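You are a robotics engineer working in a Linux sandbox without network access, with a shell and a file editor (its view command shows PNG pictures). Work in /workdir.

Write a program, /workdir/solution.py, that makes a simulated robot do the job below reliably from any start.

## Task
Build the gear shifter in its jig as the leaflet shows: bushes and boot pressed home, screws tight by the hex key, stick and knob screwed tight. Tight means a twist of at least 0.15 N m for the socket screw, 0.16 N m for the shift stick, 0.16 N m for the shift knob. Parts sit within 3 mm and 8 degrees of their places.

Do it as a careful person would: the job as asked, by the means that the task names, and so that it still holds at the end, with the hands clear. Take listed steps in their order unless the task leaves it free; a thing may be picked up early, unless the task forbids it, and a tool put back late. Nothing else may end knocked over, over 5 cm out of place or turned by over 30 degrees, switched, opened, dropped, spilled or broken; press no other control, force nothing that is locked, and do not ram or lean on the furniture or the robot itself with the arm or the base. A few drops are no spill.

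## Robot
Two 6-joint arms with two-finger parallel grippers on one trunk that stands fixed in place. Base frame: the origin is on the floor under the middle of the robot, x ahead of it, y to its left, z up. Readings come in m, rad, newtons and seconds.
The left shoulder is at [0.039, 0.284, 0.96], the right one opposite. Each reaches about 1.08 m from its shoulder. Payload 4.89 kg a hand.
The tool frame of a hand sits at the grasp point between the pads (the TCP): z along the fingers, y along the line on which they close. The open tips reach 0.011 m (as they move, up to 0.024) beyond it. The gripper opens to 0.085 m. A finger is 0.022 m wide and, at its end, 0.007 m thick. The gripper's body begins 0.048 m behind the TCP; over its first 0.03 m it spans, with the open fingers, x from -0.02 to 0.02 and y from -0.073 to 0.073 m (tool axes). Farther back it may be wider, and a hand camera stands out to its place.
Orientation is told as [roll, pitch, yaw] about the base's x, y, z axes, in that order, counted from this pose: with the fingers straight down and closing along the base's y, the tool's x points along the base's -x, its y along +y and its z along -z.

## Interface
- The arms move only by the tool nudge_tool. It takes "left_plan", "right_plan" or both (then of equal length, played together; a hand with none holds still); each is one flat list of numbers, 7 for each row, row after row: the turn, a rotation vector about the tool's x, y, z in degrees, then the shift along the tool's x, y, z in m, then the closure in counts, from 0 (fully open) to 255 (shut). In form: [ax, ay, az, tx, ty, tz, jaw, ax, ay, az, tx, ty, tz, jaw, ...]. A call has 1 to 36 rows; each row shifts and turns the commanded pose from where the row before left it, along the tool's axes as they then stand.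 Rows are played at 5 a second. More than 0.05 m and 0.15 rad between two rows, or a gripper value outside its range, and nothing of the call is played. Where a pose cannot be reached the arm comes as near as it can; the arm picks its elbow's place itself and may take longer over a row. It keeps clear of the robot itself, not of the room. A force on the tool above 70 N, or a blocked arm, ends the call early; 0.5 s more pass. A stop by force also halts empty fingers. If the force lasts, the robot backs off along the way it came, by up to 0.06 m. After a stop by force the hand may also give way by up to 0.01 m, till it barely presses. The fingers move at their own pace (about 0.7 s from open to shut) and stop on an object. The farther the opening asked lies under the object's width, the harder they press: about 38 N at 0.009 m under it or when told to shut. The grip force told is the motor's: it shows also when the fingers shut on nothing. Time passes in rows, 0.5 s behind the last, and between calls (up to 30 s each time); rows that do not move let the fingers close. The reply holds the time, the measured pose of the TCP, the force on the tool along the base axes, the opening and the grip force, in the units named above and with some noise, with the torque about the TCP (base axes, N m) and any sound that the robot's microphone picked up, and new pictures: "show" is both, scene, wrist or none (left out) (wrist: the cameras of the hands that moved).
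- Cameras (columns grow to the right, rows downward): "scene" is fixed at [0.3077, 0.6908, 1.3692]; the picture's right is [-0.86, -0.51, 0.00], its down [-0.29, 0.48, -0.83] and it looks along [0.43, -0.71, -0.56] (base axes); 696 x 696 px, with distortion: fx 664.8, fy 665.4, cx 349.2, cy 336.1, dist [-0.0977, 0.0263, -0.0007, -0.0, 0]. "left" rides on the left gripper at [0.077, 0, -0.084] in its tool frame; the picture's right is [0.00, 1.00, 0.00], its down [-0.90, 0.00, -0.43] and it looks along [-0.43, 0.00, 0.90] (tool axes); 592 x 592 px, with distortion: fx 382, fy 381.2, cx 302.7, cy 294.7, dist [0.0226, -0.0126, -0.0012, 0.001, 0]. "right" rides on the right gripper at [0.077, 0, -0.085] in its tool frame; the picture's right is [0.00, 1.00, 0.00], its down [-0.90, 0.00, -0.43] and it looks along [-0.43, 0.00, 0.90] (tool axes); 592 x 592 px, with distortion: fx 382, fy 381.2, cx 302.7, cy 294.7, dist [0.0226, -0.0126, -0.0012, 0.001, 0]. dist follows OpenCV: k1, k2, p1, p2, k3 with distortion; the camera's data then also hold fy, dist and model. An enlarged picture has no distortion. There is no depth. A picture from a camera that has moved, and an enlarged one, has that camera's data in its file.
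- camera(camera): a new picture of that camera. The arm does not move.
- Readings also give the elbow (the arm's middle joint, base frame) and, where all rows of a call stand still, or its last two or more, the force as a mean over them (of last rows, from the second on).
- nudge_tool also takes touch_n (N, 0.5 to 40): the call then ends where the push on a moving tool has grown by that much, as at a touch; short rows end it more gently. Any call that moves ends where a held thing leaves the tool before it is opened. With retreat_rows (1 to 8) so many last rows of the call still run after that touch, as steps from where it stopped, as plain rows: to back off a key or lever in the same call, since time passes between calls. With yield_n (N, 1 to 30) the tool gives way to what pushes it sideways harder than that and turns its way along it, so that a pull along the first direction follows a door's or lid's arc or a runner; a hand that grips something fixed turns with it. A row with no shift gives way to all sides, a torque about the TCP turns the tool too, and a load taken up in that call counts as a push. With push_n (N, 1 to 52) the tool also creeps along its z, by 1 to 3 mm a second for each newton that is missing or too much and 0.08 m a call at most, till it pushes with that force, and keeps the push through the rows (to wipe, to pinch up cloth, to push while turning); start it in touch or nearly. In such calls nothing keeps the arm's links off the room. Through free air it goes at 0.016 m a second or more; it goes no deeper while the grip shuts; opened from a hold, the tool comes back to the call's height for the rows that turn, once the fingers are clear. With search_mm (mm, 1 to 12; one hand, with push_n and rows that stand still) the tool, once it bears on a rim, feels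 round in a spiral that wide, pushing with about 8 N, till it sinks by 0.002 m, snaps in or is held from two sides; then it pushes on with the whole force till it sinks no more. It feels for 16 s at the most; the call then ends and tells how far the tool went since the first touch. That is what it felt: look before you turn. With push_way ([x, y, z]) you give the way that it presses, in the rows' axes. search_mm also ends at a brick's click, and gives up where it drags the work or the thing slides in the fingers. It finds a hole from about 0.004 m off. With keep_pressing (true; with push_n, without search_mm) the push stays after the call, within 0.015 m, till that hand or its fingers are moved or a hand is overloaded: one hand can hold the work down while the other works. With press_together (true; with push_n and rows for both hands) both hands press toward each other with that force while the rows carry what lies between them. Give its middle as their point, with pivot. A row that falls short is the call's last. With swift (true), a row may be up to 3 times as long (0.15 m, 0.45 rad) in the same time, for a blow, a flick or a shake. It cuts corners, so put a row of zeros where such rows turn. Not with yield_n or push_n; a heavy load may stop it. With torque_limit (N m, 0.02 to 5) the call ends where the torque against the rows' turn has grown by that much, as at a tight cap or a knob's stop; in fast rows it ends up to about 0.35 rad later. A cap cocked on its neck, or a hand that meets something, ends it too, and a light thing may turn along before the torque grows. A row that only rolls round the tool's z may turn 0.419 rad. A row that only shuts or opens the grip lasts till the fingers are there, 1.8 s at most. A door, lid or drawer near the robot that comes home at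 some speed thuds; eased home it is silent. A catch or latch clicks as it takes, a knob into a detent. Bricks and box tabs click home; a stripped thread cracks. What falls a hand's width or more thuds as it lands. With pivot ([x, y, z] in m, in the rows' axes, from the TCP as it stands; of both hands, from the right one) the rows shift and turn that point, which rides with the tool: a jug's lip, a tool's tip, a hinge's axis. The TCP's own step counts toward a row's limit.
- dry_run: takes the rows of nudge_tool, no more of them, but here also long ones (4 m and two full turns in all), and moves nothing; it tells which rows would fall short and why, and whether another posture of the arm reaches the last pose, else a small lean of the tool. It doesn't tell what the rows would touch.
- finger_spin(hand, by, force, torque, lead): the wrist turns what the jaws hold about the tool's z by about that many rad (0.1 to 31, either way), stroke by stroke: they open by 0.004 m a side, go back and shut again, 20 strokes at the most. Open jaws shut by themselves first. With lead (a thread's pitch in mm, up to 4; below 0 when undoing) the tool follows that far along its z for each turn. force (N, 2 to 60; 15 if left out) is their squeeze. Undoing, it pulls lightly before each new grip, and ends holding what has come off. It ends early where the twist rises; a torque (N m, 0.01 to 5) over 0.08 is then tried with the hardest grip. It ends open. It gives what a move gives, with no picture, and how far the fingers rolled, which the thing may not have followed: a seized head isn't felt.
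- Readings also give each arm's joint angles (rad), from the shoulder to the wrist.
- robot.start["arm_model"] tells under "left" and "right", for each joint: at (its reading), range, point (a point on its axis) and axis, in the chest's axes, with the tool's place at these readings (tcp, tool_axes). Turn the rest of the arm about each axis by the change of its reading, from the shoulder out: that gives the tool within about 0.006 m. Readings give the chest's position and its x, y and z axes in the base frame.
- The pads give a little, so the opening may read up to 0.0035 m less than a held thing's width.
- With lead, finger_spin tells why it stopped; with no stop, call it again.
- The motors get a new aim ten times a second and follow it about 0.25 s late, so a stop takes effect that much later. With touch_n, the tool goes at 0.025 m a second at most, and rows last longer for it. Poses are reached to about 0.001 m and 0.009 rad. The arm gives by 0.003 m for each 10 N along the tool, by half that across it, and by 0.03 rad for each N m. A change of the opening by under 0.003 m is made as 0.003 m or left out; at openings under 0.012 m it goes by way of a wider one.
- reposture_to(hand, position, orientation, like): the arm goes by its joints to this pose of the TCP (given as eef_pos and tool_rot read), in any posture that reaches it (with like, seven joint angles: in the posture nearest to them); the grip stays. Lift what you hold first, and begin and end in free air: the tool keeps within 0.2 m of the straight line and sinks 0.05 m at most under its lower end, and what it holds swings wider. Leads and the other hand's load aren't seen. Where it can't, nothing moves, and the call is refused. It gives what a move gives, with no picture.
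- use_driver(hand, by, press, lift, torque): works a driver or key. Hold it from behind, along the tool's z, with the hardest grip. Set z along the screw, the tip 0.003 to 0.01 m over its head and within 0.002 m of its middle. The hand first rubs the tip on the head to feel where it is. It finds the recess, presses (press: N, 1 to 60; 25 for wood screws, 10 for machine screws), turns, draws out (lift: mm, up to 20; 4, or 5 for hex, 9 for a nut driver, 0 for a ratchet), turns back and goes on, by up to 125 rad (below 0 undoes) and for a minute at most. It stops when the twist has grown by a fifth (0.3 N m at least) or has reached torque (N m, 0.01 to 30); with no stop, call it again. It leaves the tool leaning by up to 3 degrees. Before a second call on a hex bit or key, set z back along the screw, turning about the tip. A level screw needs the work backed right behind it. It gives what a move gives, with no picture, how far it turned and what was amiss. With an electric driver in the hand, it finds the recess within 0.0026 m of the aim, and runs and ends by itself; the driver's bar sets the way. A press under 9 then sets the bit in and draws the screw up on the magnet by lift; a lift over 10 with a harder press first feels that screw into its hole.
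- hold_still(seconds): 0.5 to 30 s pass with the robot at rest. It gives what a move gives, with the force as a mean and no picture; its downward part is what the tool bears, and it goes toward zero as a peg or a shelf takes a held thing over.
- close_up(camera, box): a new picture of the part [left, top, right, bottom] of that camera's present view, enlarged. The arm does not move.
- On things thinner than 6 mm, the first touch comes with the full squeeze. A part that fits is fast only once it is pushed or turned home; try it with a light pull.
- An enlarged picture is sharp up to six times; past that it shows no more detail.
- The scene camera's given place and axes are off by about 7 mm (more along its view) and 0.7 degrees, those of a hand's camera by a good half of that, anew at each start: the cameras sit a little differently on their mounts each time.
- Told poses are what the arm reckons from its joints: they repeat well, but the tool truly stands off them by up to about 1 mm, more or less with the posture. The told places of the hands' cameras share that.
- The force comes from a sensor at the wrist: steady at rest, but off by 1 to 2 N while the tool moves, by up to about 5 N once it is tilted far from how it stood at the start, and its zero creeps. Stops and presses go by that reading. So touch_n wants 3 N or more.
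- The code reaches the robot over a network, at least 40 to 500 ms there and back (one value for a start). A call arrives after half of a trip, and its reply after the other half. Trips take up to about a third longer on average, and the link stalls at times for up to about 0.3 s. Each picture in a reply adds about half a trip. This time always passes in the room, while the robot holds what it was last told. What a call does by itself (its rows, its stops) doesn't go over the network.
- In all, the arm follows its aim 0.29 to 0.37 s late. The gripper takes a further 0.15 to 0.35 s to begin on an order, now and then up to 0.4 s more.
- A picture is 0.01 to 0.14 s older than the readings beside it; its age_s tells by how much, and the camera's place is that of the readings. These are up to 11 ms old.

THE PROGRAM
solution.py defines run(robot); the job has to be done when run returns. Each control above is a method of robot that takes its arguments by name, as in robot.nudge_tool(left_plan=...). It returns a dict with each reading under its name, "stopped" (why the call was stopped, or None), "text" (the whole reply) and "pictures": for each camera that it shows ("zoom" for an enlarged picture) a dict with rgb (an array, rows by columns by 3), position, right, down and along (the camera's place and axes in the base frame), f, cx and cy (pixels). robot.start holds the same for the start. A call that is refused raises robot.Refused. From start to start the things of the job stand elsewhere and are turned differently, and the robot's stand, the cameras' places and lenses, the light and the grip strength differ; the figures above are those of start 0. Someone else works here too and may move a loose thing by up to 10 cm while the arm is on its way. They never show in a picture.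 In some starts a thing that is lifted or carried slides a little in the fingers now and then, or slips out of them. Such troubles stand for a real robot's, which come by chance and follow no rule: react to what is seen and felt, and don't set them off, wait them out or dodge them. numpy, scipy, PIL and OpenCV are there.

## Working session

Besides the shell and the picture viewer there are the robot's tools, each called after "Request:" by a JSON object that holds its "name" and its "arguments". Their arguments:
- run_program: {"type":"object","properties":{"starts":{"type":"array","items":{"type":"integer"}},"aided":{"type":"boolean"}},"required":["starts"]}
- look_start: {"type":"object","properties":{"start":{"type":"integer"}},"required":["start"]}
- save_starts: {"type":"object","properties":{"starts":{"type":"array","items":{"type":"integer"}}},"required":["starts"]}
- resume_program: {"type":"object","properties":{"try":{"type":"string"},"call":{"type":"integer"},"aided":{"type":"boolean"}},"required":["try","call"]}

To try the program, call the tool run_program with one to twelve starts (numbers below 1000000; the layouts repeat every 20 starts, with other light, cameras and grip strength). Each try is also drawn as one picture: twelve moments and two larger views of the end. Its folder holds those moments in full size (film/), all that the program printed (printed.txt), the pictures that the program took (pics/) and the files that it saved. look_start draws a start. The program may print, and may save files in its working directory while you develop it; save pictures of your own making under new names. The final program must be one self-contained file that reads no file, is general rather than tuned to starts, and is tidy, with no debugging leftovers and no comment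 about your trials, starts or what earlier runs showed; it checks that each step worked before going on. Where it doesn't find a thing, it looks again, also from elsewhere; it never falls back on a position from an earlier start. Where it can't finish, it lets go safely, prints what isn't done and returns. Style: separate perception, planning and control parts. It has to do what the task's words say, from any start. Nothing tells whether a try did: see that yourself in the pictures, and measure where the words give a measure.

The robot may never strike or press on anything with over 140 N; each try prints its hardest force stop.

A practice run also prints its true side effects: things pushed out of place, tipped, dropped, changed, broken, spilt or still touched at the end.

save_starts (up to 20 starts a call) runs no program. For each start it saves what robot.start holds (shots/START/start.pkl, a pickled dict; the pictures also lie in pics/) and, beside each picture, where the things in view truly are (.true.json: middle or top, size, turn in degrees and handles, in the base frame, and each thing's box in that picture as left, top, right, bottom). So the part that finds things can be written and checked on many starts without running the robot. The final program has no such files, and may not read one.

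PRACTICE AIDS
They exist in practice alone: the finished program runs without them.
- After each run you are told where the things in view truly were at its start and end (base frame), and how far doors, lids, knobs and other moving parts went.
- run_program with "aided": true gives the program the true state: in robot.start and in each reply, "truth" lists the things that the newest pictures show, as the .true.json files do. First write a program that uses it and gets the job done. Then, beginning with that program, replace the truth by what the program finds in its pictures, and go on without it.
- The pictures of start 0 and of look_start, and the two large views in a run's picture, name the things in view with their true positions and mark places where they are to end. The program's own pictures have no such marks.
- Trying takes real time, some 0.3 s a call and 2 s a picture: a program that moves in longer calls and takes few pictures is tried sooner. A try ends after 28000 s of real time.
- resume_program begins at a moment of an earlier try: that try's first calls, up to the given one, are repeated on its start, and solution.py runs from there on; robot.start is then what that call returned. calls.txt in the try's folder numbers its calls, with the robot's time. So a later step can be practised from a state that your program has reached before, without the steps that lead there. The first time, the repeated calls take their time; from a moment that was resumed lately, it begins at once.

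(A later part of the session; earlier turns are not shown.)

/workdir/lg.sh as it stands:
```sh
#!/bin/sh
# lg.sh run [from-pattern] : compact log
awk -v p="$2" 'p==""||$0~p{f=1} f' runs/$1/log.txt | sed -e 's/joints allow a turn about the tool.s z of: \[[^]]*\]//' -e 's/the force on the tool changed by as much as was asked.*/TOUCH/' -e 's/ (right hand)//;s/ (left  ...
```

```bash
cd /workdir && W=210 ./lg.sh 017_start7 "stroke 1" | grep -v "2r j\|25r j\|  *fit" | cut -c1-200 | awk '{print}' | sed -e "s/{'push_n': 3, 'torque_limit': 0.12, way}//" | head -150
```

```text
stroke 1 -1.0 (0.0 -0.1 71.2 | -0.3 0.3 129.6)
 #321 t869.7 L 24r j237  -> [830.7 58.9 914.2] [0. 0.2 -110.3] F[0.5 0.3 4.9] T[-0.03 0.25 0.02] o17.5 g32 
stroke 2 -0.8 (1.1 -0.6 70.4 | -0.1 -0.0 -50.5)
 #325 t885.7 L 24r j237  -> [831.3 60.1 912.9] [-0.1 -0.2 -109.7] F[-0.7 0. 2.9] T[0.01 0.26 0.03] o17.5 g32 
stroke 3 -1.0 (0.6 -0.5 69.4 | -0.0 -0.0 129.5)
 #327 t893.4 L 24r j173 -> [830.8 60.2 912.1] [0.3 -0.2 70.4] F[0.7 0. -0.2] T[-0.03 0.11 0. ] o27.6 g0 
 #329 t901.3 L 24r j237  -> [830.4 59.2 911.6] [0. -0.1 -109.6] F[0.8 0.2 2.5] T[-0.03 0.19 0.01] o17.5 g32 
stroke 4 -0.7 (0.9 -0.1 68.7 | 0.1 -0.2 -50.5)
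 #331 t908.9 L 24r j173 -> [830.4 60.4 910.3] [0.1 -0.6 70.2] F[0.7 0. -0.2] T[-0.01 0.12 0. ] o27.6 g0 
 #333 t917.2 L 24r j237  -> [830.8 59. 909.7] [-0.2 -0.4 -110. ] F[0.3 0. 4.3] T[0.06 0.22 0.02] o17.5 g32 
stroke 5 -0.9 (0.4 -0.2 67.8 | -0.1 -0.0 129.4)
 #337 t934.2 L 24r j237  -> [831.6 58.9 908.7] [-0.2 -0.2 -110.1] F[-1.2 0.4 3.4] T[-0.01 0.43 0.03] o17.5 g32 
stroke 6 -0.8 (0.6 -1.1 67.0 | 0.1 0.1 -50.7)
 #341 t948.5 L 24r j237  -> [830.7 59.6 907.9] [0.1 -0.4 -37.2] F[0.4 -0.9 0.2] T[0.05 0.04 -0.01] o17.5 g31 stopped in row 16: the torque grew by the amount as
stroke 7 -0.5 (0.6 -0.4 66.5 | 0.0 0.2 -158.3)
 #342 t950.4 L 4r j237 -> [830.7 59.6 907.9] [0.1 -0.4 -39.6] F[0.3 -0.3 -0.3] T[0.03 0.07 0.01] o17.5 g32 
twist 0.010
 #343 t952.2 L 4r j237 -> [830.7 59.6 907.9] [0.1 -0.4 -42.7] F[0.6 -0.5 -0.3] T[0.04 0.1 0. ] o17.5 g32 
twist -0.000
 #344 t954.0 L 4r j237 -> [830.8 59.6 907.9] [0. -0.4 -45.4] F[0.9 -0.4 -0.2] T[0.04 0.16 0.23] o17.5 g32 
twist 0.230
 #345 t955.9 L 4r j237 -> [830.8 59.6 907.9] [0. -0.4 -48.3] F[1. -0.3 -0.1] T[0.02 0.17 0.27] o17.5 g32 
twist 0.270
 #346 t957.7 L 4r j237 -> [830.9 59.6 907.9] [0. -0.4 -51.5] F[0.5 -0.5 -0.6] T[0.02 0.1 0.3 ] o17.5 g32 
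twist 0.300
 #347 t959.5 L 4r j237 -> [830.9 59.7 907.9] [0. -0.4 -54.2] F[0.7 -0.4 -0.9] T[0.02 0.11 0.29] o17.5 g32 
twist 0.290
 #348 t961.4 L 4r j237 -> [830.9 59.7 907.9] [0. -0.4 -57.5] F[0.8 -0.1 -0.1] T[0.03 0.16 0.23] o18.0 g32 
twist 0.230
 #349 t963.2 L 4r j237 -> [830.8 59.8 907.9] [0. -0.3 -60.2] F[0.2 0.2 0. ] T[0.04 0.13 0.24] o18.0 g32 
twist 0.240
 #350 t965.1 L 4r j237 -> [830.8 59.7 907.9] [-0.1 -0.4 -63.4] F[0.4 -1. -0.4] T[0.04 0.08 0.17] o18.0 g32 
twist 0.170
 #351 t966.9 L 4r j237 -> [830.9 59.6 907.9] [-0.1 -0.4 -66.4] F[0.8 -0.5 -0.6] T[-0.02 0.1 0.12] o18.0 g32 
twist 0.120
 #352 t968.7 L 4r j237 -> [830.9 59.6 907.9] [-0.1 -0.4 -69.4] F[0.4 -0.4 -0.1] T[0.04 0.1 0.2 ] o17.5 g31 
twist 0.200
 #353 t970.6 L 4r j237 -> [830.9 59.6 907.9] [-0.1 -0.4 -72.2] F[0.6 -0.2 0. ] T[0.01 0.1 0.21] o17.5 g32 
twist 0.210
 #355 t974.9 L 7r j173 -> [830.8 59.7 947.5] [-0.1 -0.4 -73.2] F[0.6 -0.4 -0.9] T[0.05 0.11 0.01] o27.6 g0 
 #356 close_up left
[('dust boot', [0.831, 0.06, 0.834]), ('shift stick', [0.831, 0.061, 0.892]), ('shift knob', [0.838, -0.247, 0.795])]
== saved stick at call 356 t 975 cpu 6
 plan knob right 1.3 w48 gap6.0 [-0. -18. -95.]
 #357 t981.1 L 21r j173 -> [421.3 460.9 1081. ] [0.2 -0.2 0. ] F[0.8 -0.3 -0.1] T[0.04 0.13 -0.02] o27.6 g0 
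 #358 t986.8 R 23r j0 -> [839.3 -245.3 863.6] [-0.3 -18.1 -95.2] F[-0.5 0.3 -0.6] T[-0.05 -0.04 0.07] o85.2 g0 
 #359 close_up right
 plan knob right 1.2 w48 gap6.0 [-0. -18. -85.]
 #360 t989.8 R 5r j77 -> [838.5 -244.2 847. ] [-0.4 -18.1 -85.2] F[-0.8 0.3 -0.8] T[-0.07 -0.06 0.05] o59.2 g0 
 #361 t992.8 R 10r j77 {'touch_n': 8} -> [839.1 -244.3 803.9] [-0.4 -18.1 -85.2] F[-0.7 0.2 -0.7] T[-0.07 -0.06 0.06] o59.2 g0 
 #363 t996.9 R 6r j148 -> [838.7 -244.3 839.2] [-0.4 -18.1 -85.2] F[-0.8 0.2 -2.1] T[-0.1 -0.09 0.06] o47.5 g31 
 #364 t998.6 R 3r j148 -> [845.1 -234. 839.5] [-0.4 -18.1 -85.2] F[-0.7 0.3 -1.8] T[-0.08 -0.06 0.05] o47.5 g31 
 #365 t1005.0 R 26r j148 -> [828.9 59.3 973.6] [0.1 -18. 19.8] F[0.2 0.4 -1.1] T[-0.03 0.01 -0.05] o47.5 g32 
 #366 close_up right
 #368 t1009.6 R 9r j148 {'touch_n': 8} -> [828.4 59.4 961.3] [-0.1 -18.2 19.9] F[0.2 0.1 0.7] T[-0.05 -0.03 -0.05] o47.5 g32 stopped in row 8: TOUCH
touch knob (-0.0 -0.5 147.6 | 0.2 -0.3 -90.2)
 #369 t1012.3 R 8r j148 {'push_n': 4, 'torque_limit': 0.2, way} -> [829.1 61.7 961. ] [-0.2 -18. -39.9] F[-0.6 -0.2 2.6] T[-0.05 -0.15 0.07] o47.5 g32 
first (-0.8 -0.5 147.3 | 0.1 0.2 -150.0)
 #371 t1016.6 R 5r j84 -> [828.7 61.8 987.9] [-0.2 -18. -39.9] F[-0.2 -0.1 -1.6] T[-0.02 -0.06 -0.01] o57.1 g0 
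 #372 close_up right
left 180.0 [-0.25 -6. 70.11]
 #374 t1029.6 L 21r j83 -> [832. 57.8 1009.1] [-0.3 -6.3 69.9] F[0.2 -0.5 0.1] T[0.07 0.05 0. ] o57.6 g0 
 #375 t1032.9 L 11r j83 {'touch_n': 8} -> [832.2 58.1 959. ] [-0.3 -6.3 69.9] F[0.5 -0.6 0.4] T[0.08 0.09 0. ] o57.6 g0 
 #377 t1041.4 L 24r j148  -> [830.7 60.8 958.9] [-0.8 -6.3 -110. ] F[-0.6 0.6 2.5] T[-0.08 0.43 0.02] o47.3 g32 
stroke 0 -0.6 (1.3 1.1 146.7 | 0.2 -0.8 30.0)
 #379 t1049.1 L 24r j85 -> [830.5 57.7 958.1] [-0.2 -6. 70. ] F[0.3 0. 0.1] T[-0.01 0.07 0. ] o56.9 g0 
 #381 t1058.2 L 24r j148  -> [831.8 60.6 957.7] [-0.6 -5.9 -110. ] F[-2. 0.3 3. ] T[0.02 0.27 0. ] o47.3 g32 
stroke 1 -0.7 (-1.0 0.7 146.0 | -0.1 0.6 -150.0)
 #383 t1065.8 L 24r j85 -> [830.5 57.7 957. ] [-0.1 -6.3 70.2] F[0.1 -0.2 0.4] T[0.01 0.02 0. ] o56.9 g0 
 #385 t1073.5 L 24r j148  -> [831.8 62.2 956.6] [-0.5 -6.3 -110.1] F[-1.4 0.7 3. ] T[0.03 0.35 0.02] o47.3 g32 
stroke 2 -0.6 (2.3 -0.1 145.4 | 0.1 -0.4 29.8)
 #389 t1090.7 L 24r j148  -> [832.2 61.3 955.2] [-0.7 -6. -109.5] F[-1.5 -0.1 2.6] T[0.03 0.4 0. ] o47.3 g32 
stroke 3 -0.9 (-1.1 0.5 144.5 | -0.2 0.6 -150.0)
 #391 t1098.4 L 24r j85 -> [830.7 58.4 956. ] [-0.2 -6.1 70.2] F[0.4 -0.6 0.1] T[0.05 0.1 -0.02] o56.9 g0 
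 #393 t1109.3 L 24r j148  -> [831.6 59.5 955.5] [-0.7 -5.9 -110. ] F[-1.1 0.5 3.1] T[-0.01 0.2 0.04] o47.3 g32 
stroke 4 -0.7 (0.6 -0.1 143.9 | 0.0 -0.7 29.8)
 #397 t1126.6 L 24r j148  -> [833. 61.6 954.2] [-1. -5.9 -110.1] F[-1.6 0.2 3.8] T[0. 0.31 0.03] o47.3 g32 
stroke 5 -0.6 (0.0 -0.4 143.3 | -0.4 0.8 -150.3)
 #401 t1145.1 L 24r j148  -> [830.8 60.6 954.5] [-0.9 -5.8 -110. ] F[-1.1 -0.2 2.8] T[-0.04 0.37 0.03] o47.3 g32 
stroke 6 -0.6 (-0.1 1.5 142.7 | 0.1 -1.0 29.5)
 #405 t1161.4 L 24r j148  -> [833. 61.4 953.4] [-0.9 -5.7 -109.8] F[-1.8 0.2 3.6] T[-0.07 0.35 0.01] o47.3 g32 
stroke 7 -0.9 (1.0 -0.9 141.8 | -0.3 0.8 -150.7)
 #409 t1177.5 L 24r j148  -> [831.8 61.1 953.3] [-0.9 -6.2 -110. ] F[-1.3 0.4 2.9] T[0. 0.39 0.02] o47.3 g32 
stroke 8 -0.7 (-0.8 0.9 141.1 | 0.4 -0.7 29.3)
 #411 t1185.0 L 24r j85 -> [831.1 57.9 952.5] [-0.3 -6. 70.1] F[0.7 -0.1 0. ] T[-0.01 0.1 -0.01] o56.9 g0 
 #413 t1192.6 L 24r j148  -> [832.3 60.4 951.8] [-1. -6. -109.9] F[-2.7 0.1 3.2] T[0.07 0.41 0.02] o47.3 g32 
stroke 9 -1.0 (1.0 -0.5 140.1 | -0.3 0.9 -150.7)
 #415 t1200.7 L 24r j85 -> [831.4 58.1 952.3] [-0.4 -6.4 70.3] F[0.5 -0.3 0.6] T[0.02 0.09 0. ] o56.9 g0 
 #417 t1211.4 L 24r j148  -> [831.4 61.7 951.6] [-0.9 -6.4 -109.7] F[-1.6 0.3 3.2] T[-0.03 0.39 0.02] o47.3 g32 
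stroke 10 -1.0 (0.6 1.0 139.1 | 0.5 -0.7 29.2)
 #421 t1225.8 L 24r j148  -> [830.2 59.9 951.8] [-0.9 -6.1 -36.4] F[0.3 -0.9 0.7] T[0.09 0.02 -0.02] o47.3 g31 stopped in row 16: the torque grew by the amount 
stroke 11 -0.4 (-1.2 -0.5 138.7 | -0.2 0.7 -77.4)
 #422 t1227.7 L 4r j148 -> [830.2 59.8 951.9] [-0.8 -6.1 -39.4] F[0.3 -0.4 -0.4] T[0.01 0.07 0.01] o47.3 g31 
twist 0.010
 #423 t1229.5 L 4r j148 -> [830.1 59.8 951.9] [-0.8 -6.1 -41.9] F[-0.3 -0.7 -0.2] T[0.1 0.06 0.16] o47.3 g32 
twist 0.161
 #424 t1231.3 L 4r j148 -> [830.1 59.9 951.9] [-0.8 -6.1 -44.9] F[0. 0.1 0.1] T[0. 0.08 0.24] o47.3 g32 
twist 0.240
 #425 t1233.2 L 4r j148 -> [830. 59.9 951.8] [-0.8 -6.1 -47.8] F[-0.2 0.1 -0.1] T[-0.01 0.05 0.26] o47.3 g32 
twist 0.260
 #426 t1235.0 L 4r j148 -> [830. 59.9 951.8] [-0.8 -6.1 -50.6] F[-0.2 -0.3 0.3] T[0.04 0.06 0.26] o47.3 g32 
twist 0.261
 #427 t1236.9 L 4r j148 -> [830.5 59.9 951.8] [-0.9 -6. -53.7] F[-1. -0.2 -0.3] T[0.03 0.12 0.27] o47.3 g31 
twist 0.271
 #428 t1238.7 L 4r j148 -> [830.2 61. 951.7] [-1.1 -6.1 -56.1] F[-2.2 -0.8 -0.6] T[-0.1 0.15 0.52] o47.3 g32 
twist 0.525
 #429 t1240.5 L 4r j148 -> [830.3 61. 951.8] [-1.2 -6. -59.1] F[-2.1 -0.1 -0.5] T[-0.02 0.08 0.72] o46.8 g32 
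twist 0.724
 #430 t1242.4 L 4r j148 -> [830.4 60.7 951.7] [-1.2 -6.1 -61.6] F[-2.5 -0.4 -0.4] T[0.01 0.02 0.91] o46.8 g32 
twist 0.914
 #431 t1244.2 L 4r j148 -> [830.4 60.7 951.7] [-1.2 -6.1 -64.3] F[-3. -0.2 -0.9] T[0.01 0. 1.02] o47.3 g31 
twist 1.025
 #432 t1246.0 L 4r j148 -> [830.8 60.8 951.7] [-1.3 -6. -67.6] F[-2.2 -0.5 0. ] T[-0.11 0.09 0.87] o47.5 g32 
twist 0.874
 #433 t1247.8 L 4r j148 -> [830.8 60.8 951.6] [-1.3 -6. -71. ] F[-1.4 -0.3 -0.2] T[0. 0.07 0.8 ] o46.8 g31 
twist 0.802
 #435 t1252.1 L 7r j87 -> [830.7 60.7 991.2] [-0.8 -5.7 -72.7] F[0. 0.3 -0.8] T[-0.06 0.01 -0.02] o56.9 g0 
 #436 close_up left
[('dust boot', [0.83, 0.06, 0.834]), ('shift stick', [0.83, 0.062, 0.892]), ('shift knob', [0.83, 0.062, 0.943])]
== saved knob at call 436 t 1252 cpu 10
```

```bash
cd /workdir
for r in 014_start7 014_start3 014_start13 014_start18 012_start* ; do echo $r $(grep -o " g[0-9]* " runs/$r/log.txt 2>/dev/null| sort | uniq -c | sort -rn | head -3); done; ls runs; W=190 ./lg.sh 014_start7 "plan key" | sed -e "s/{'push_n': 6, 'torque_limit': 0.2, way}/SW/" | awk 'NR<=110'
```

```text
014_start7 306 g32 113 g0 30 g31
014_start3 110 g0 67 g30 9 g29
014_start13 49 g0
014_start18 178 g38 99 g0 24 g37
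012_start* 55 g32 4 g31
002_start2
003_start2
004_start2
005_start13
005_start15
005_start2
006_start0
006_start1
006_start2
006_start3
006_start4
006_start5
006_start6
006_start7
006_start8
006_start9
007_start1
007_start5
008_start1
009_start1
010_start0
010_start2
010_start7
010_start8
011_start7
012_start7
013_start7
014_start13
014_start18
014_start3
014_start7
015_start7
016_start7
017_start7
 plan key right 6.2 w18 gap12.0 [0. -24. 75.]
 #263 t700.3 R 16r j0 -> [824.9 -308.5 944.5] [0. -24. 74.9] F[0.9 0.7 -0.3] T[-0.02 0.1 0. ] o84.8 g0 
 #264 close_up right
 fit holder 0.73 (778.9 -245.4 773.3 | -0.1 -0.1 -105.2) moved [-0.24 -0.08 0.39]
 fit key 0.72 (824.4 -307.7 743.2 | 0.1 -1.1 -105.2) moved [-0.1 -0.56 -0.17]
 plan key right 6.1 w18 gap12.0 [-0. -23. 75.]
 #265 t703.8 R 4r j130 -> [824.7 -308.4 916. ] [-0.1 -22.9 75. ] F[0.4 1. 0.4] T[-0.1 0.04 0.01] o42.0 g0 
 #266 t706.4 R 8r j130 {'touch_n': 8} -> [824.7 -308.3 884.4] [-0.1 -22.9 75. ] F[0.6 0.9 0. ] T[-0.07 0.05 0. ] o41.5 g0 
 #267 t708.5 R 2r j237 -> [824.7 -308.3 884.5] [-0.2 -22.9 75. ] F[0.6 0.6 0. ] T[-0.02 0.03 -0.01] o18.0 g32 
 #268 t710.7 R 6r j237 -> [824.4 -308.2 920.3] [-0.1 -22.9 75. ] F[0.4 0.6 -1.3] T[-0.03 0.01 -0.02] o18.0 g32 
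 #269 t716.5 R 23r j237 -> [849.2 23.7 990.2] [-0.1 -24.4 89.9] F[0.7 1.1 -0.2] T[-0.1 0.07 0.04] o18.0 g32 
 #270 close_up right
 fit key 0.84 (848.0 31.5 849.2 | -0.4 3.0 -90.0) moved [0.26 -1.64 1.32]
 fit jig 0.31 (830.6 59.4 781.7 | -0.0 -0.0 89.9) moved [-0.92 0.65 -0.25]
 fit screw 0.53 (847.6 26.6 781.7 | 0.1 0.1 -80.5) moved [-0.02 -0.77 -0.01]
 #271 t721.6 R 16r j237 -> [846.8 26.9 970.2] [-0.3 -21.5 39.7] F[0.3 1.2 -0.7] T[0.27 -0.08 0. ] o18.0 g32 
key True [0.1 0.6 -5.8] [0. 0. 0.] -0.0
 #272 t724.6 R 10r j237 SW -> [846.1 28.2 969.9] [-0.1 -21.7 -29.8] F[-1.7 -0.5 5.3] T[-0.1 0.05 0.01] o18.0 g32 
 #273 t730.5 R 24r j237 -> [847.7 25.5 974.4] [-0.6 -21.4 90.7] F[-0.2 0.3 9.5] T[0.01 0.13 0.02] o18.0 g32 
key False [0.2 -0.8 -1.4] [0. 0.3 0. ] -0.2
 #274 t734.9 R 17r j237 SW -> [845.3 28.8 974.3] [-0.8 -21.4 -29.2] F[-1.7 -0.9 6. ] T[-0.08 -0.05 0.04] o18.0 g31 
 #275 t740.5 R 23r j237 -> [847.3 25.2 974.3] [-0.5 -21.4 90.7] F[-0.3 0.9 10.5] T[-0.13 0.14 0.01] o18.0 g32 
key False [-0.6 -1.1 -1.1] [0. 0.3 0. ] -0.7
 #276 t745.0 R 17r j237 SW -> [845.8 29.1 973.8] [-0.5 -21.3 -29.9] F[-0.7 -1.2 6.4] T[-0.04 0.03 0.01] o18.0 g31 
 #277 t747.0 R 5r j237 -> [846. 29. 984.3] [-0.4 -21.2 -29.9] F[-0.8 -0.3 -2.2] T[0. -0.15 0.02] o18.0 g31 
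 #278 t752.9 R 24r j237 -> [848. 25.8 987.8] [-0.5 -21.2 90.3] F[0.4 1.2 -0.2] T[-0.14 0.03 0.05] o18.0 g32 
 #279 close_up right
 fit key 0.78 (849.0 24.8 846.6 | 0.5 -0.9 -89.8) moved [-0.27 0.45 -0.7 ]
 fit jig 0.40 (830.0 59.2 782.2 | -0.1 -0.1 90.0) moved [-0.54 -0.14 0.44]
 fit screw 0.54 (847.7 26.4 781.1 | 0.3 0.1 -29.9) moved [0.74 -0.18 -0.01]
 #280 t756.7 R 9r j237 -> [847.8 24.7 973.9] [0. -22. 90.1] F[0.5 0.5 6.1] T[-0.06 0.21 0.05] o18.0 g32 
key False [-0.1 -0.4 -1.4] [0. 0. 0.] -1.1
 #281 t761.1 R 17r j237 SW -> [845.2 28.7 973.5] [-0.3 -22. -29.8] F[-1.4 -1. 6. ] T[-0.07 -0.04 0.03] o18.0 g32 
 #282 t766.7 R 23r j237 -> [847.2 24.3 973.5] [-0.1 -22.3 90.2] F[0. 0.5 10.7] T[-0.09 0.1 0.01] o18.0 g32 
key False [-0.4 -0.1 -1.3] [0. 0. 0.] -1.5
 #283 t771.2 R 17r j237 SW -> [844.8 29.1 973.3] [-0.3 -22.2 -29.7] F[-1.3 -1.1 5. ] T[0.02 0.01 0.03] o18.0 g32 
 #284 t773.2 R 5r j237 -> [844.8 29.3 982.6] [-0.3 -22.2 -29.7] F[-0.5 -0.5 -2.1] T[0.03 -0.11 0. ] o18.0 g32 
 #285 t779.1 R 24r j237 -> [847.3 24.9 987.6] [0.1 -22.2 89.7] F[-0.2 0.6 -0.5] T[-0.04 -0.06 -0.01] o18.0 g32 
 #286 close_up right
 fit key 0.81 (847.1 25.5 846.5 | -0.1 -0.7 -90.1) moved [-0.05 0.34 -0.17]
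 fit jig 0.46 (830.0 59.4 782.3 | -0.1 -0.0 90.0) moved [-0.1 0.17 0.08]
 fit screw 0.55 (847.5 26.3 780.4 | 0.2 0.2 90.3) moved [0.1 0.06 -0. ]
 #287 t782.8 R 9r j237 -> [847.5 24. 973.1] [0. -22.7 90.2] F[0.2 0.5 7.6] T[-0.12 0.16 0.04] o18.0 g32 
key False [-0. -0.6 -1.4] [0.4 -0.3 0. ] -1.9
 #288 t787.2 R 17r j237 SW -> [844.2 28.5 968.3] [0.2 -22.8 -30.4] F[-0.1 -0.7 5.1] T[-0.02 -0.14 0.02] o18.0 g32 
 #289 t793.0 R 24r j237 -> [847.3 22.7 973. ] [0. -23. 89.9] F[-0.2 0.5 10.1] T[-0.11 0.14 0.02] o18.0 g31 
key False [-0.2 -1. -1. ] [0.4 -0.3 0. ] -2.3
 #290 t797.3 R 16r j237 SW -> [843.4 29. 968.2] [0.3 -23. -30. ] F[-1.1 -0.2 4.2] T[0.04 -0.04 0.03] o18.0 g32 
 #291 t803.1 R 24r j237 -> [848.3 23.1 968. ] [0.1 -23.2 89.8] F[0.3 2.8 4.2] T[0.19 0.1 0.04] o18.0 g32 
key True [0.5 -0.2 -5.6] [0.4 -0.3 0. ] -2.8
 #292 t807.6 R 17r j237 SW -> [844.2 27.8 967.7] [0.4 -22.9 -30.7] F[-0.6 1.3 4.3] T[0.21 -0.05 0.01] o18.0 g32 
 #293 t813.4 R 24r j237 -> [848. 22.8 972.2] [0.2 -22.7 89.4] F[0.3 0.8 10.2] T[-0.17 0.23 0.05] o18.0 g32 
key False [-0. -1.6 -1. ] [0.5 -0.3 0. ] -3.2
 #294 t817.9 R 16r j237 SW -> [843.1 28.9 972.2] [0.2 -22.8 -30.3] F[-1.8 0.1 4.7] T[0.01 0.12 -0.03] o18.0 g31 
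 #295 t823.5 R 23r j237 -> [847.8 23.9 971.9] [0.2 -22.6 89.7] F[-0.8 1.1 10.8] T[-0.2 0.27 0.04] o18.0 g32 
key False [-0.1 -0.8 -0.9] [0.5 -0.3 0. ] -3.6
 #296 t827.7 R 16r j237 SW -> [843.8 28.8 971.8] [0. -22.8 -30.1] F[-1.3 -0.1 5.4] T[-0.05 0.05 0. ] o18.0 g32 
 #297 t829.7 R 5r j237 -> [844.2 29.4 981.5] [-0.1 -22.8 -30.1] F[-0.4 0.1 -2. ] T[-0.06 -0.09 -0.01] o18.0 g32 
 #298 t835.7 R 24r j237 -> [847.5 24.6 986.3] [-0.1 -22.6 89.9] F[0.4 0.7 -0.7] T[-0.04 0.05 0.01] o18.0 g32 
 #299 close_up right
 fit key 0.80 (847.3 24.5 845.1 | 0.0 -1.5 -90.0) moved [0.11 0.61 0.16]
 fit jig 0.46 (829.8 59.3 782.1 | -0.1 -0.0 89.9) moved [-0.13 -0.15 -0.12]
 fit screw 0.57 (847.7 26.4 778.2 | 0.1 0.3 -150.0) moved [-0.01 0.16 -0. ]
 #300 t839.6 R 10r j237 -> [847.7 23.2 970.5] [-0.1 -24.3 89.9] F[-1. 0.9 7.2] T[-0.06 0.21 0.03] o18.0 g32 
key False [0.1 1. -1.8] [0. 0. 0.] -4.0
 #301 t843.8 R 16r j237 SW -> [843. 29.7 966.7] [0.1 -24.6 -30.3] F[-1.3 -0.4 5.2] T[0.01 0.03 0.03] o18.0 g32 
 #302 t849.6 R 24r j237 -> [846.8 22.4 971.6] [-0.3 -24. 89.9] F[0.9 0.1 11.5] T[-0.09 0.06 0.04] o18.0 g32 
key False [-0.4 -0.5 -0.3] [0. 0. 0.] -4.4
 #303 t853.9 R 16r j237 SW -> [842.9 29.8 971.2] [-0.4 -23.8 -29.6] F[-1.5 -0.8 6.7] T[0.01 -0.05 0.05] o18.0 g32 
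 #304 t859.6 R 23r j237 -> [846.2 21.7 971.3] [-0.3 -23.9 90.7] F[-0.5 0.7 11.4] T[-0.11 0.22 0.05] o18.0 g32 
key False [-1. -1.5 -0.2] [0. 0. 0.] -4.8
 #305 t864.0 R 17r j237 SW -> [841.9 31.5 970.9] [-0.6 -24. -29.3] F[-1.6 -0.9 5.8] T[-0.01 -0.05 0.05] o18.0 g32 
 #306 t866.1 R 5r j237 -> [841.3 31.4 980.4] [-0.6 -23.8 -29.3] F[-0.6 -0.3 -2. ] T[-0.02 -0.12 -0.01] o18.0 g32 
 #307 t872.0 R 24r j237 -> [847.7 22.5 984.9] [-0.1 -24. 90.1] F[0.4 1.5 -0.6] T[-0.14 0.04 0.03] o18.0 g32 
 #308 close_up right
 fit key 0.81 (847.5 24.2 843.6 | -0.0 -1.4 -89.7) moved [0.07 0.78 -0.96]
 fit jig 0.45 (830.0 59.2 782.0 | -0.1 -0.0 89.9) moved [0.23 -0.11 -0.15]
 fit screw 0.57 (847.9 26.5 776.8 | 0.0 0.3 -149.4) moved [0. 0.17 -0. ]
 #309 t876.0 R 10r j237 -> [847.7 20.3 970.7] [-0.3 -25.4 90.6] F[0. 0.8 8.6] T[-0.14 0.15 0.03] o18.0 g31 
key False [0.2 -1. -0.3] [0. 0. 0.] -5.3
 #310 t880.5 R 17r j237 SW -> [841.3 31.4 970.5] [-0.5 -25.6 -29.9] F[-1. -1.4 6.1] T[-0.26 -0.03 -0.01] o18.0 g32 
 #311 t886.1 R 23r j237 -> [847.3 21.5 968.9] [0. -25.7 89.9] F[-0.5 1.1 9.7] T[-0.04 0.13 0.02] o18.0 g32 
key False [-0.8 1.1 -1.7] [0. 0. 0.] -5.7
 #312 t890.0 R 17r j237 SW -> [841.5 28. 965.4] [-0.1 -25.9 -0.4] F[0. -0.7 -0.5] T[-0.05 -0.11 -0.02] o18.0 g32 stopped in row 14: the torque grew by th
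 #313 t891.8 R 4r j237 -> [841.8 28. 965.4] [0. -25.8 -4.3] F[0.6 -0.2 -0.8] T[0.03 -0.05 0.13] o18.0 g32 
 #314 t893.8 R 4r j237 -> [841.6 28.1 965.5] [0.1 -25.7 -8.1] F[-0.4 -0.3 -1.4] T[-0.02 0.08 0.17] o18.0 g32 
 #315 t895.6 R 4r j237 -> [841.7 28.7 965.5] [0. -25.8 -12.1] F[0.1 -1.1 -1.5] T[-0.03 -0.11 0.17] o18.0 g32 
 #316 t897.5 R 4r j237 -> [841.6 28.7 965.5] [0.1 -25.7 -16.3] F[-0.8 -0.3 -1.7] T[-0.04 0.09 0.23] o18.0 g31 
 #317 t899.3 R 4r j237 -> [841.6 29.4 965.4] [0.1 -25.9 -20.2] F[-1.4 -1.7 -0.8] T[0.05 0.06 0.3 ] o18.0 g32 
 #318 t901.1 R 4r j237 -> [842. 29.6 965.4] [0.1 -25.8 -24.1] F[-0.3 -1.2 -1.1] T[0.02 -0.07 0.21] o18.0 g32 
 #319 t903.0 R 4r j237 -> [842.4 30.2 965.4] [0. -25.8 -28.3] F[-0.9 -1.4 -1.3] T[-0.1 0.03 0.28] o18.0 g31 
 #320 t904.8 R 4r j237 -> [842.4 30.3 965.4] [0.1 -26. -32.2] F[-1.1 -1.7 -1. ] T[0.05 0.11 0.32] o18.0 g32 
 #321 t906.7 R 4r j237 -> [842.4 30.7 965.4] [0.1 -26.1 -36. ] F[-0.6 -2.4 -0.5] T[0.03 0.02 0.4 ] o18.0 g32 
 #322 t908.1 R 2r j237 -> [842.1 30.7 965.3] [0.1 -26.2 -34.3] F[-0.4 -0.8 -1.8] T[0.06 -0.1 0.04] o18.0 g31 
 #323 t910.5 R 7r j237 -> [842.7 30.6 984.5] [0.1 -26.2 -34.4] F[-0.4 0. -2.5] T[-0.06 -0.11 -0.01] o18.0 g32 
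 #324 t916.9 R 26r j237 -> [812.6 86.7 990.5] [-0.4 -25.4 89.6] F[0.8 0.6 -0.6] T[-0.04 0.06 0.06] o18.0 g32 
 #325 close_up right
 fit key 0.75 (813.5 89.1 849.3 | 0.3 -1.9 -90.1) moved [-0.06 0.95 0.02]
 fit jig 0.38 (830.7 59.2 781.8 | -0.0 0.2 90.4) moved [0.6 -0.06 -0.18]
 fit screw 0.59 (813.4 90.7 781.7 | -0.0 0.2 -159.7) moved [-0.08 -0.48 -0.01]
 #326 t920.9 R 11r j237 -> [812.1 84. 970.8] [0. -27.3 79.7] F[1. 1.4 0.5] T[0.01 0.09 0.03] o18.0 g32 
key True [0.3 0.3 -4.9] [0. 0. 0.] -0.0
 #327 t925.0 R 15r j237 SW -> [806. 95.6 970. ] [0.2 -27.4 -30.5] F[-1. -1.1 5. ] T[-0.01 0. 0.04] o18.0 g32 
 #328 t930.8 R 24r j237 -> [813.6 84. 970.1] [0.1 -27.5 89.4] F[1.2 0.4 3.1] T[-0.1 -0.1 0.02] o18.0 g32 
key True [0.2 0.9 -5.2] [0.2 0.2 0. ] -0.4
 #329 t935.2 R 17r j237 SW -> [805.9 96.2 969.6] [0. -27.5 -30.7] F[0.6 -0.6 5.8] T[-0.1 -0.16 -0.01] o18.0 g32 
 #330 t941.1 R 24r j237 -> [812.2 84.3 974.6] [0.2 -27.4 89.2] F[0.1 0.4 9.7] T[-0.06 0.13 0.07] o18.0 g32 
key False [-1.3 0.9 -0.3] [0.2 0.5 0. ] -0.8
 #331 t945.4 R 16r j237 SW -> [806.7 97.8 974.2] [-0.2 -27.5 -30.4] F[-1.2 -1.7 4.8] T[-0.1 -0.08 0.03] o18.0 g32 
 #332 t951.0 R 23r j237 -> [813.4 84.6 972.9] [-0.1 -27.3 89.4] F[0.3 0.4 8.3] T[-0.1 0.1 0.03] o18.0 g32 
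```

```bash
cd /workdir && ls runs/014_start7/ov | sed -n '60,80p' | tr '\n' ' '; ls runs/014_start7/pics | sed -n '150,175p' | tr '\n' ' '; cat montage.py | head -20
```

```text
0518_059.jpg 0537_060.jpg 0548_061.jpg 375_zoom.png 402_zoom.json 402_zoom.png 428_zoom.json 428_zoom.png 438_zoom.json 438_zoom.png 473_zoom.json 473_zoom.png 485_zoom.json 485_zoom.png 492_zoom.json 492_zoom.png 499_zoom.json 499_zoom.png 510_zoom.json 510_zoom.png 523_zoom.json 523_zoom.png 536_zoom.json 536_zoom.png 556_zoom.json 556_zoom.png 578_zoom.json 578_zoom.png 598_zoom.json import sys,glob
from PIL import Image, ImageDraw
# usage: montage.py out cols size files...
out,cols,size=sys.argv[1],int(sys.argv[2]),int(sys.argv[3]); fs=sys.argv[4:]
rows=(len(fs)+cols-1)//cols
im=Image.new('RGB',(cols*size,rows*size))
for i,f in enumerate(fs):
    a=Image.open(f).convert('RGB'); a.thumbnail((size,size),Image.LANCZOS)
    if max(a.size)<size: k=size/max(a.size); a=a.resize((int(a.size[0]*k),int(a.size[1]*k)),Image.LANCZOS)
    ImageDraw.Draw(a).text((3,3),f.split('/')[-1],fill=(255,0,255))
    im.paste(a,((i%cols)*size,(i//cols)*size))
im.save(out)
```

```bash
cd /workdir && ls runs/014_start7/ov | sed -n '40,52p' | tr '\n' ' '; ls runs/014_start7/pics | grep png | sed -n '60,75p' | tr '\n' ' '; python montage.py view/a.png 2 640 runs/014_start7/ov/0270_*.jpg runs/014_start7/ov/0279_*.jpg
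```

```text
0251_039.jpg 0257_040.jpg 0264_041.jpg 0270_042.jpg 0279_043.jpg 0286_044.jpg 0299_045.jpg 0308_046.jpg 0325_047.jpg 0350_048.jpg 0375_049.jpg 0384_050.jpg 0417_051.jpg 267_zoom.png 274_zoom.png 279_zoom.png 281_zoom.png 287_zoom.png 293_zoom.png 295_zoom.png 301_zoom.png 307_zoom.png 309_zoom.png 315_zoom.png 325_zoom.png 333_zoom.png 347_zoom.png 357_zoom.png 375_zoom.png 
```

View /workdir/view/a.png

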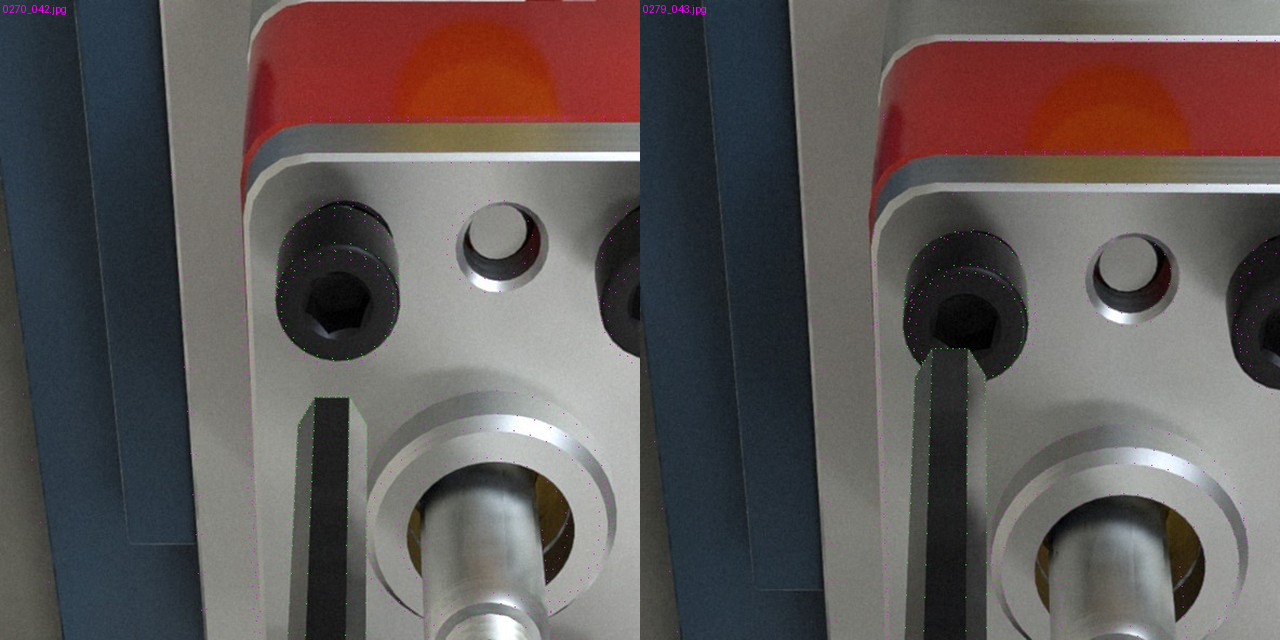

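```bash
cd /workdir && cat runs/014_start7/solution.py; W=200 ./lg.sh 014_start7 | grep -B3 -A12 "press touch" | head -40
```

```text
import sys, os; sys.path.insert(0,'/workdir')
import dev, core as C, numpy as np, traceback
from core import *
from dv import fmt
def run(robot):
    robot=dev.start(robot)
    try:
        job=C.Builder(robot); b=job.bench
        job.eyes.survey()
        for t in b.things: print(t.kind,fmt(t.pose))
        dev.save(job,'survey')
        job.persist(job.prepare)
        for n,step in enumerate(STEPS[:-3]):
            arm,thing=job.persist(job.mount,step,b.jig)
            if step.kind=='bush': job.press(arm,thing,21*MM,0,(10,20,30,40,10))
            dev.save(job,'s%02d_%s'%(n,step.kind))
        job.persist(job.tighten_screws,[t for t in b.jig.riders if t.kind=='screw'])
        dev.save(job,'keyed')
    except Exception:
        traceback.print_exc(file=sys.stdout)
 #78 t207.6 R 2r j255 -> [830.2 -8.4 813.4] [0.1 -6.5 90.1] F[0.6 0.5 -0.2] T[-0.05 0.09 -0.01] o0.0 g26 
 #79 t209.8 R 6r j255 -> [830. -7.2 805.6] [0.1 0.1 90.1] F[0.3 0.2 0.6] T[-0.01 0.04 0. ] o0.0 g26 
 #80 t212.7 R 9r j255 {'touch_n': 8} -> [829.8 -7.4 795. ] [0. 0.1 90.1] F[0. 0.3 0.9] T[0.01 -0.02 0.01] o0.0 g22 stopped in row 9: TOUCH
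press touch 1.0249068908515513
 #81 t215.3 R 8r j255 {'push_n': 10, way} -> [829.8 -7.3 794.9] [0. 0.1 90.1] F[-2.4 -1. 9.2] T[0. 0.08 0. ] o0.0 g22 
press 10 0.9249068908515623
 #82 t217.9 R 8r j255 {'push_n': 20, way} -> [829.8 -7.2 794.7] [-0.1 0.1 90.1] F[-5.5 -2.5 19.6] T[-0.05 0.15 0.02] o0.0 g22 
press 20 0.7249068908514733
 #83 t220.6 R 8r j255 {'push_n': 30, way} -> [829.8 -6.7 793.9] [-0.2 0. 90.1] F[-8.3 -3.8 30.2] T[-0.1 0.27 0. ] o0.0 g22 heard: snap
press 30 -0.07509310914843859
 #84 t223.2 R 8r j255 {'push_n': 40, way} -> [829.8 -6.7 793.8] [-0.2 0.1 90.1] F[-11.7 -5.5 40.9] T[-0.13 0.36 0. ] o0.0 g22 
press 40 -0.1750931091485386
 #85 t225.8 R 8r j255 {'push_n': 10, way} -> [830.2 -6.5 793.9] [0. 0. 90.1] F[-1.7 -0.9 8.5] T[-0.01 0.08 0. ] o0.0 g22 
press 10 -0.07509310914843859
 #86 t227.9 R 5r j255 -> [829.9 -6.8 821.4] [0. 0.1 90.1] F[0.7 0. -0.6] T[0.01 0.09 -0.01] o0.0 g26 
== saved s02_bush at call 86 t 228 cpu 22
--
 #101 t267.7 L 2r j255 -> [829.7 126.7 814.1] [0.2 -6.1 -90. ] F[0.6 0.4 -0.7] T[-0.09 0.11 -0.03] o0.0 g26 
 #102 t270.8 L 10r j255 -> [825.4 134.4 807.8] [0. 6.1 -60.2] F[0.2 0.1 0.4] T[-0.02 0.03 0.01] o0.0 g26 
 #103 t274.1 L 10r j255 {'touch_n': 8} -> [825.7 134.2 796.5] [0. 6. -60.2] F[0.3 0.3 1.2] T[-0.08 0.1 -0.01] o0.0 g22 stopped in row 10: TOUCH
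press touch 0.7552700448910654
 #104 t276.7 L 8r j255 {'push_n': 10, way} -> [825.8 134. 796.2] [0.1 5.9 -60.3] F[-2.1 1.4 9.7] T[-0.13 0.17 -0.01] o0.0 g22 
press 10 0.45527004489109846
 #105 t279.3 L 8r j255 {'push_n': 20, way} -> [825.8 133.9 796. ] [0.1 5.8 -60.3] F[-5.4 2.7 19.6] T[-0.15 0.2 -0.04] o0.0 g22 
press 20 0.2552700448911205
 #106 t282.0 L 8r j255 {'push_n': 30, way} -> [825.3 134. 795. ] [0.2 5.7 -60.3] F[-8.3 3.9 28.7] T[-0.23 0.17 -0.03] o0.0 g22 heard: snap
press 30 -0.7447299551088804
 #107 t284.6 L 8r j255 {'push_n': 40, way} -> [825.2 134.2 794.9] [0.2 5.5 -60.3] F[-11.9 5.5 40.4] T[-0.27 0.25 -0.03] o0.0 g22 
press 40 -0.8447299551088694
 #108 t287.3 L 8r j255 {'push_n': 10, way} -> [825.2 134.1 795.1] [0.1 5.9 -60.2] F[-2.8 1.5 10.8] T[-0.12 0.11 0.01] o0.0 g22 
press 10 -0.6447299551088914
 #109 t289.3 L 5r j255 -> [825.1 134. 823.3] [0. 6.1 -60.2] F[0.2 0.3 -0.9] T[-0.03 0.05 0.01] o0.0 g26 
== saved s03_bush at call 109 t 289 cpu 24
```

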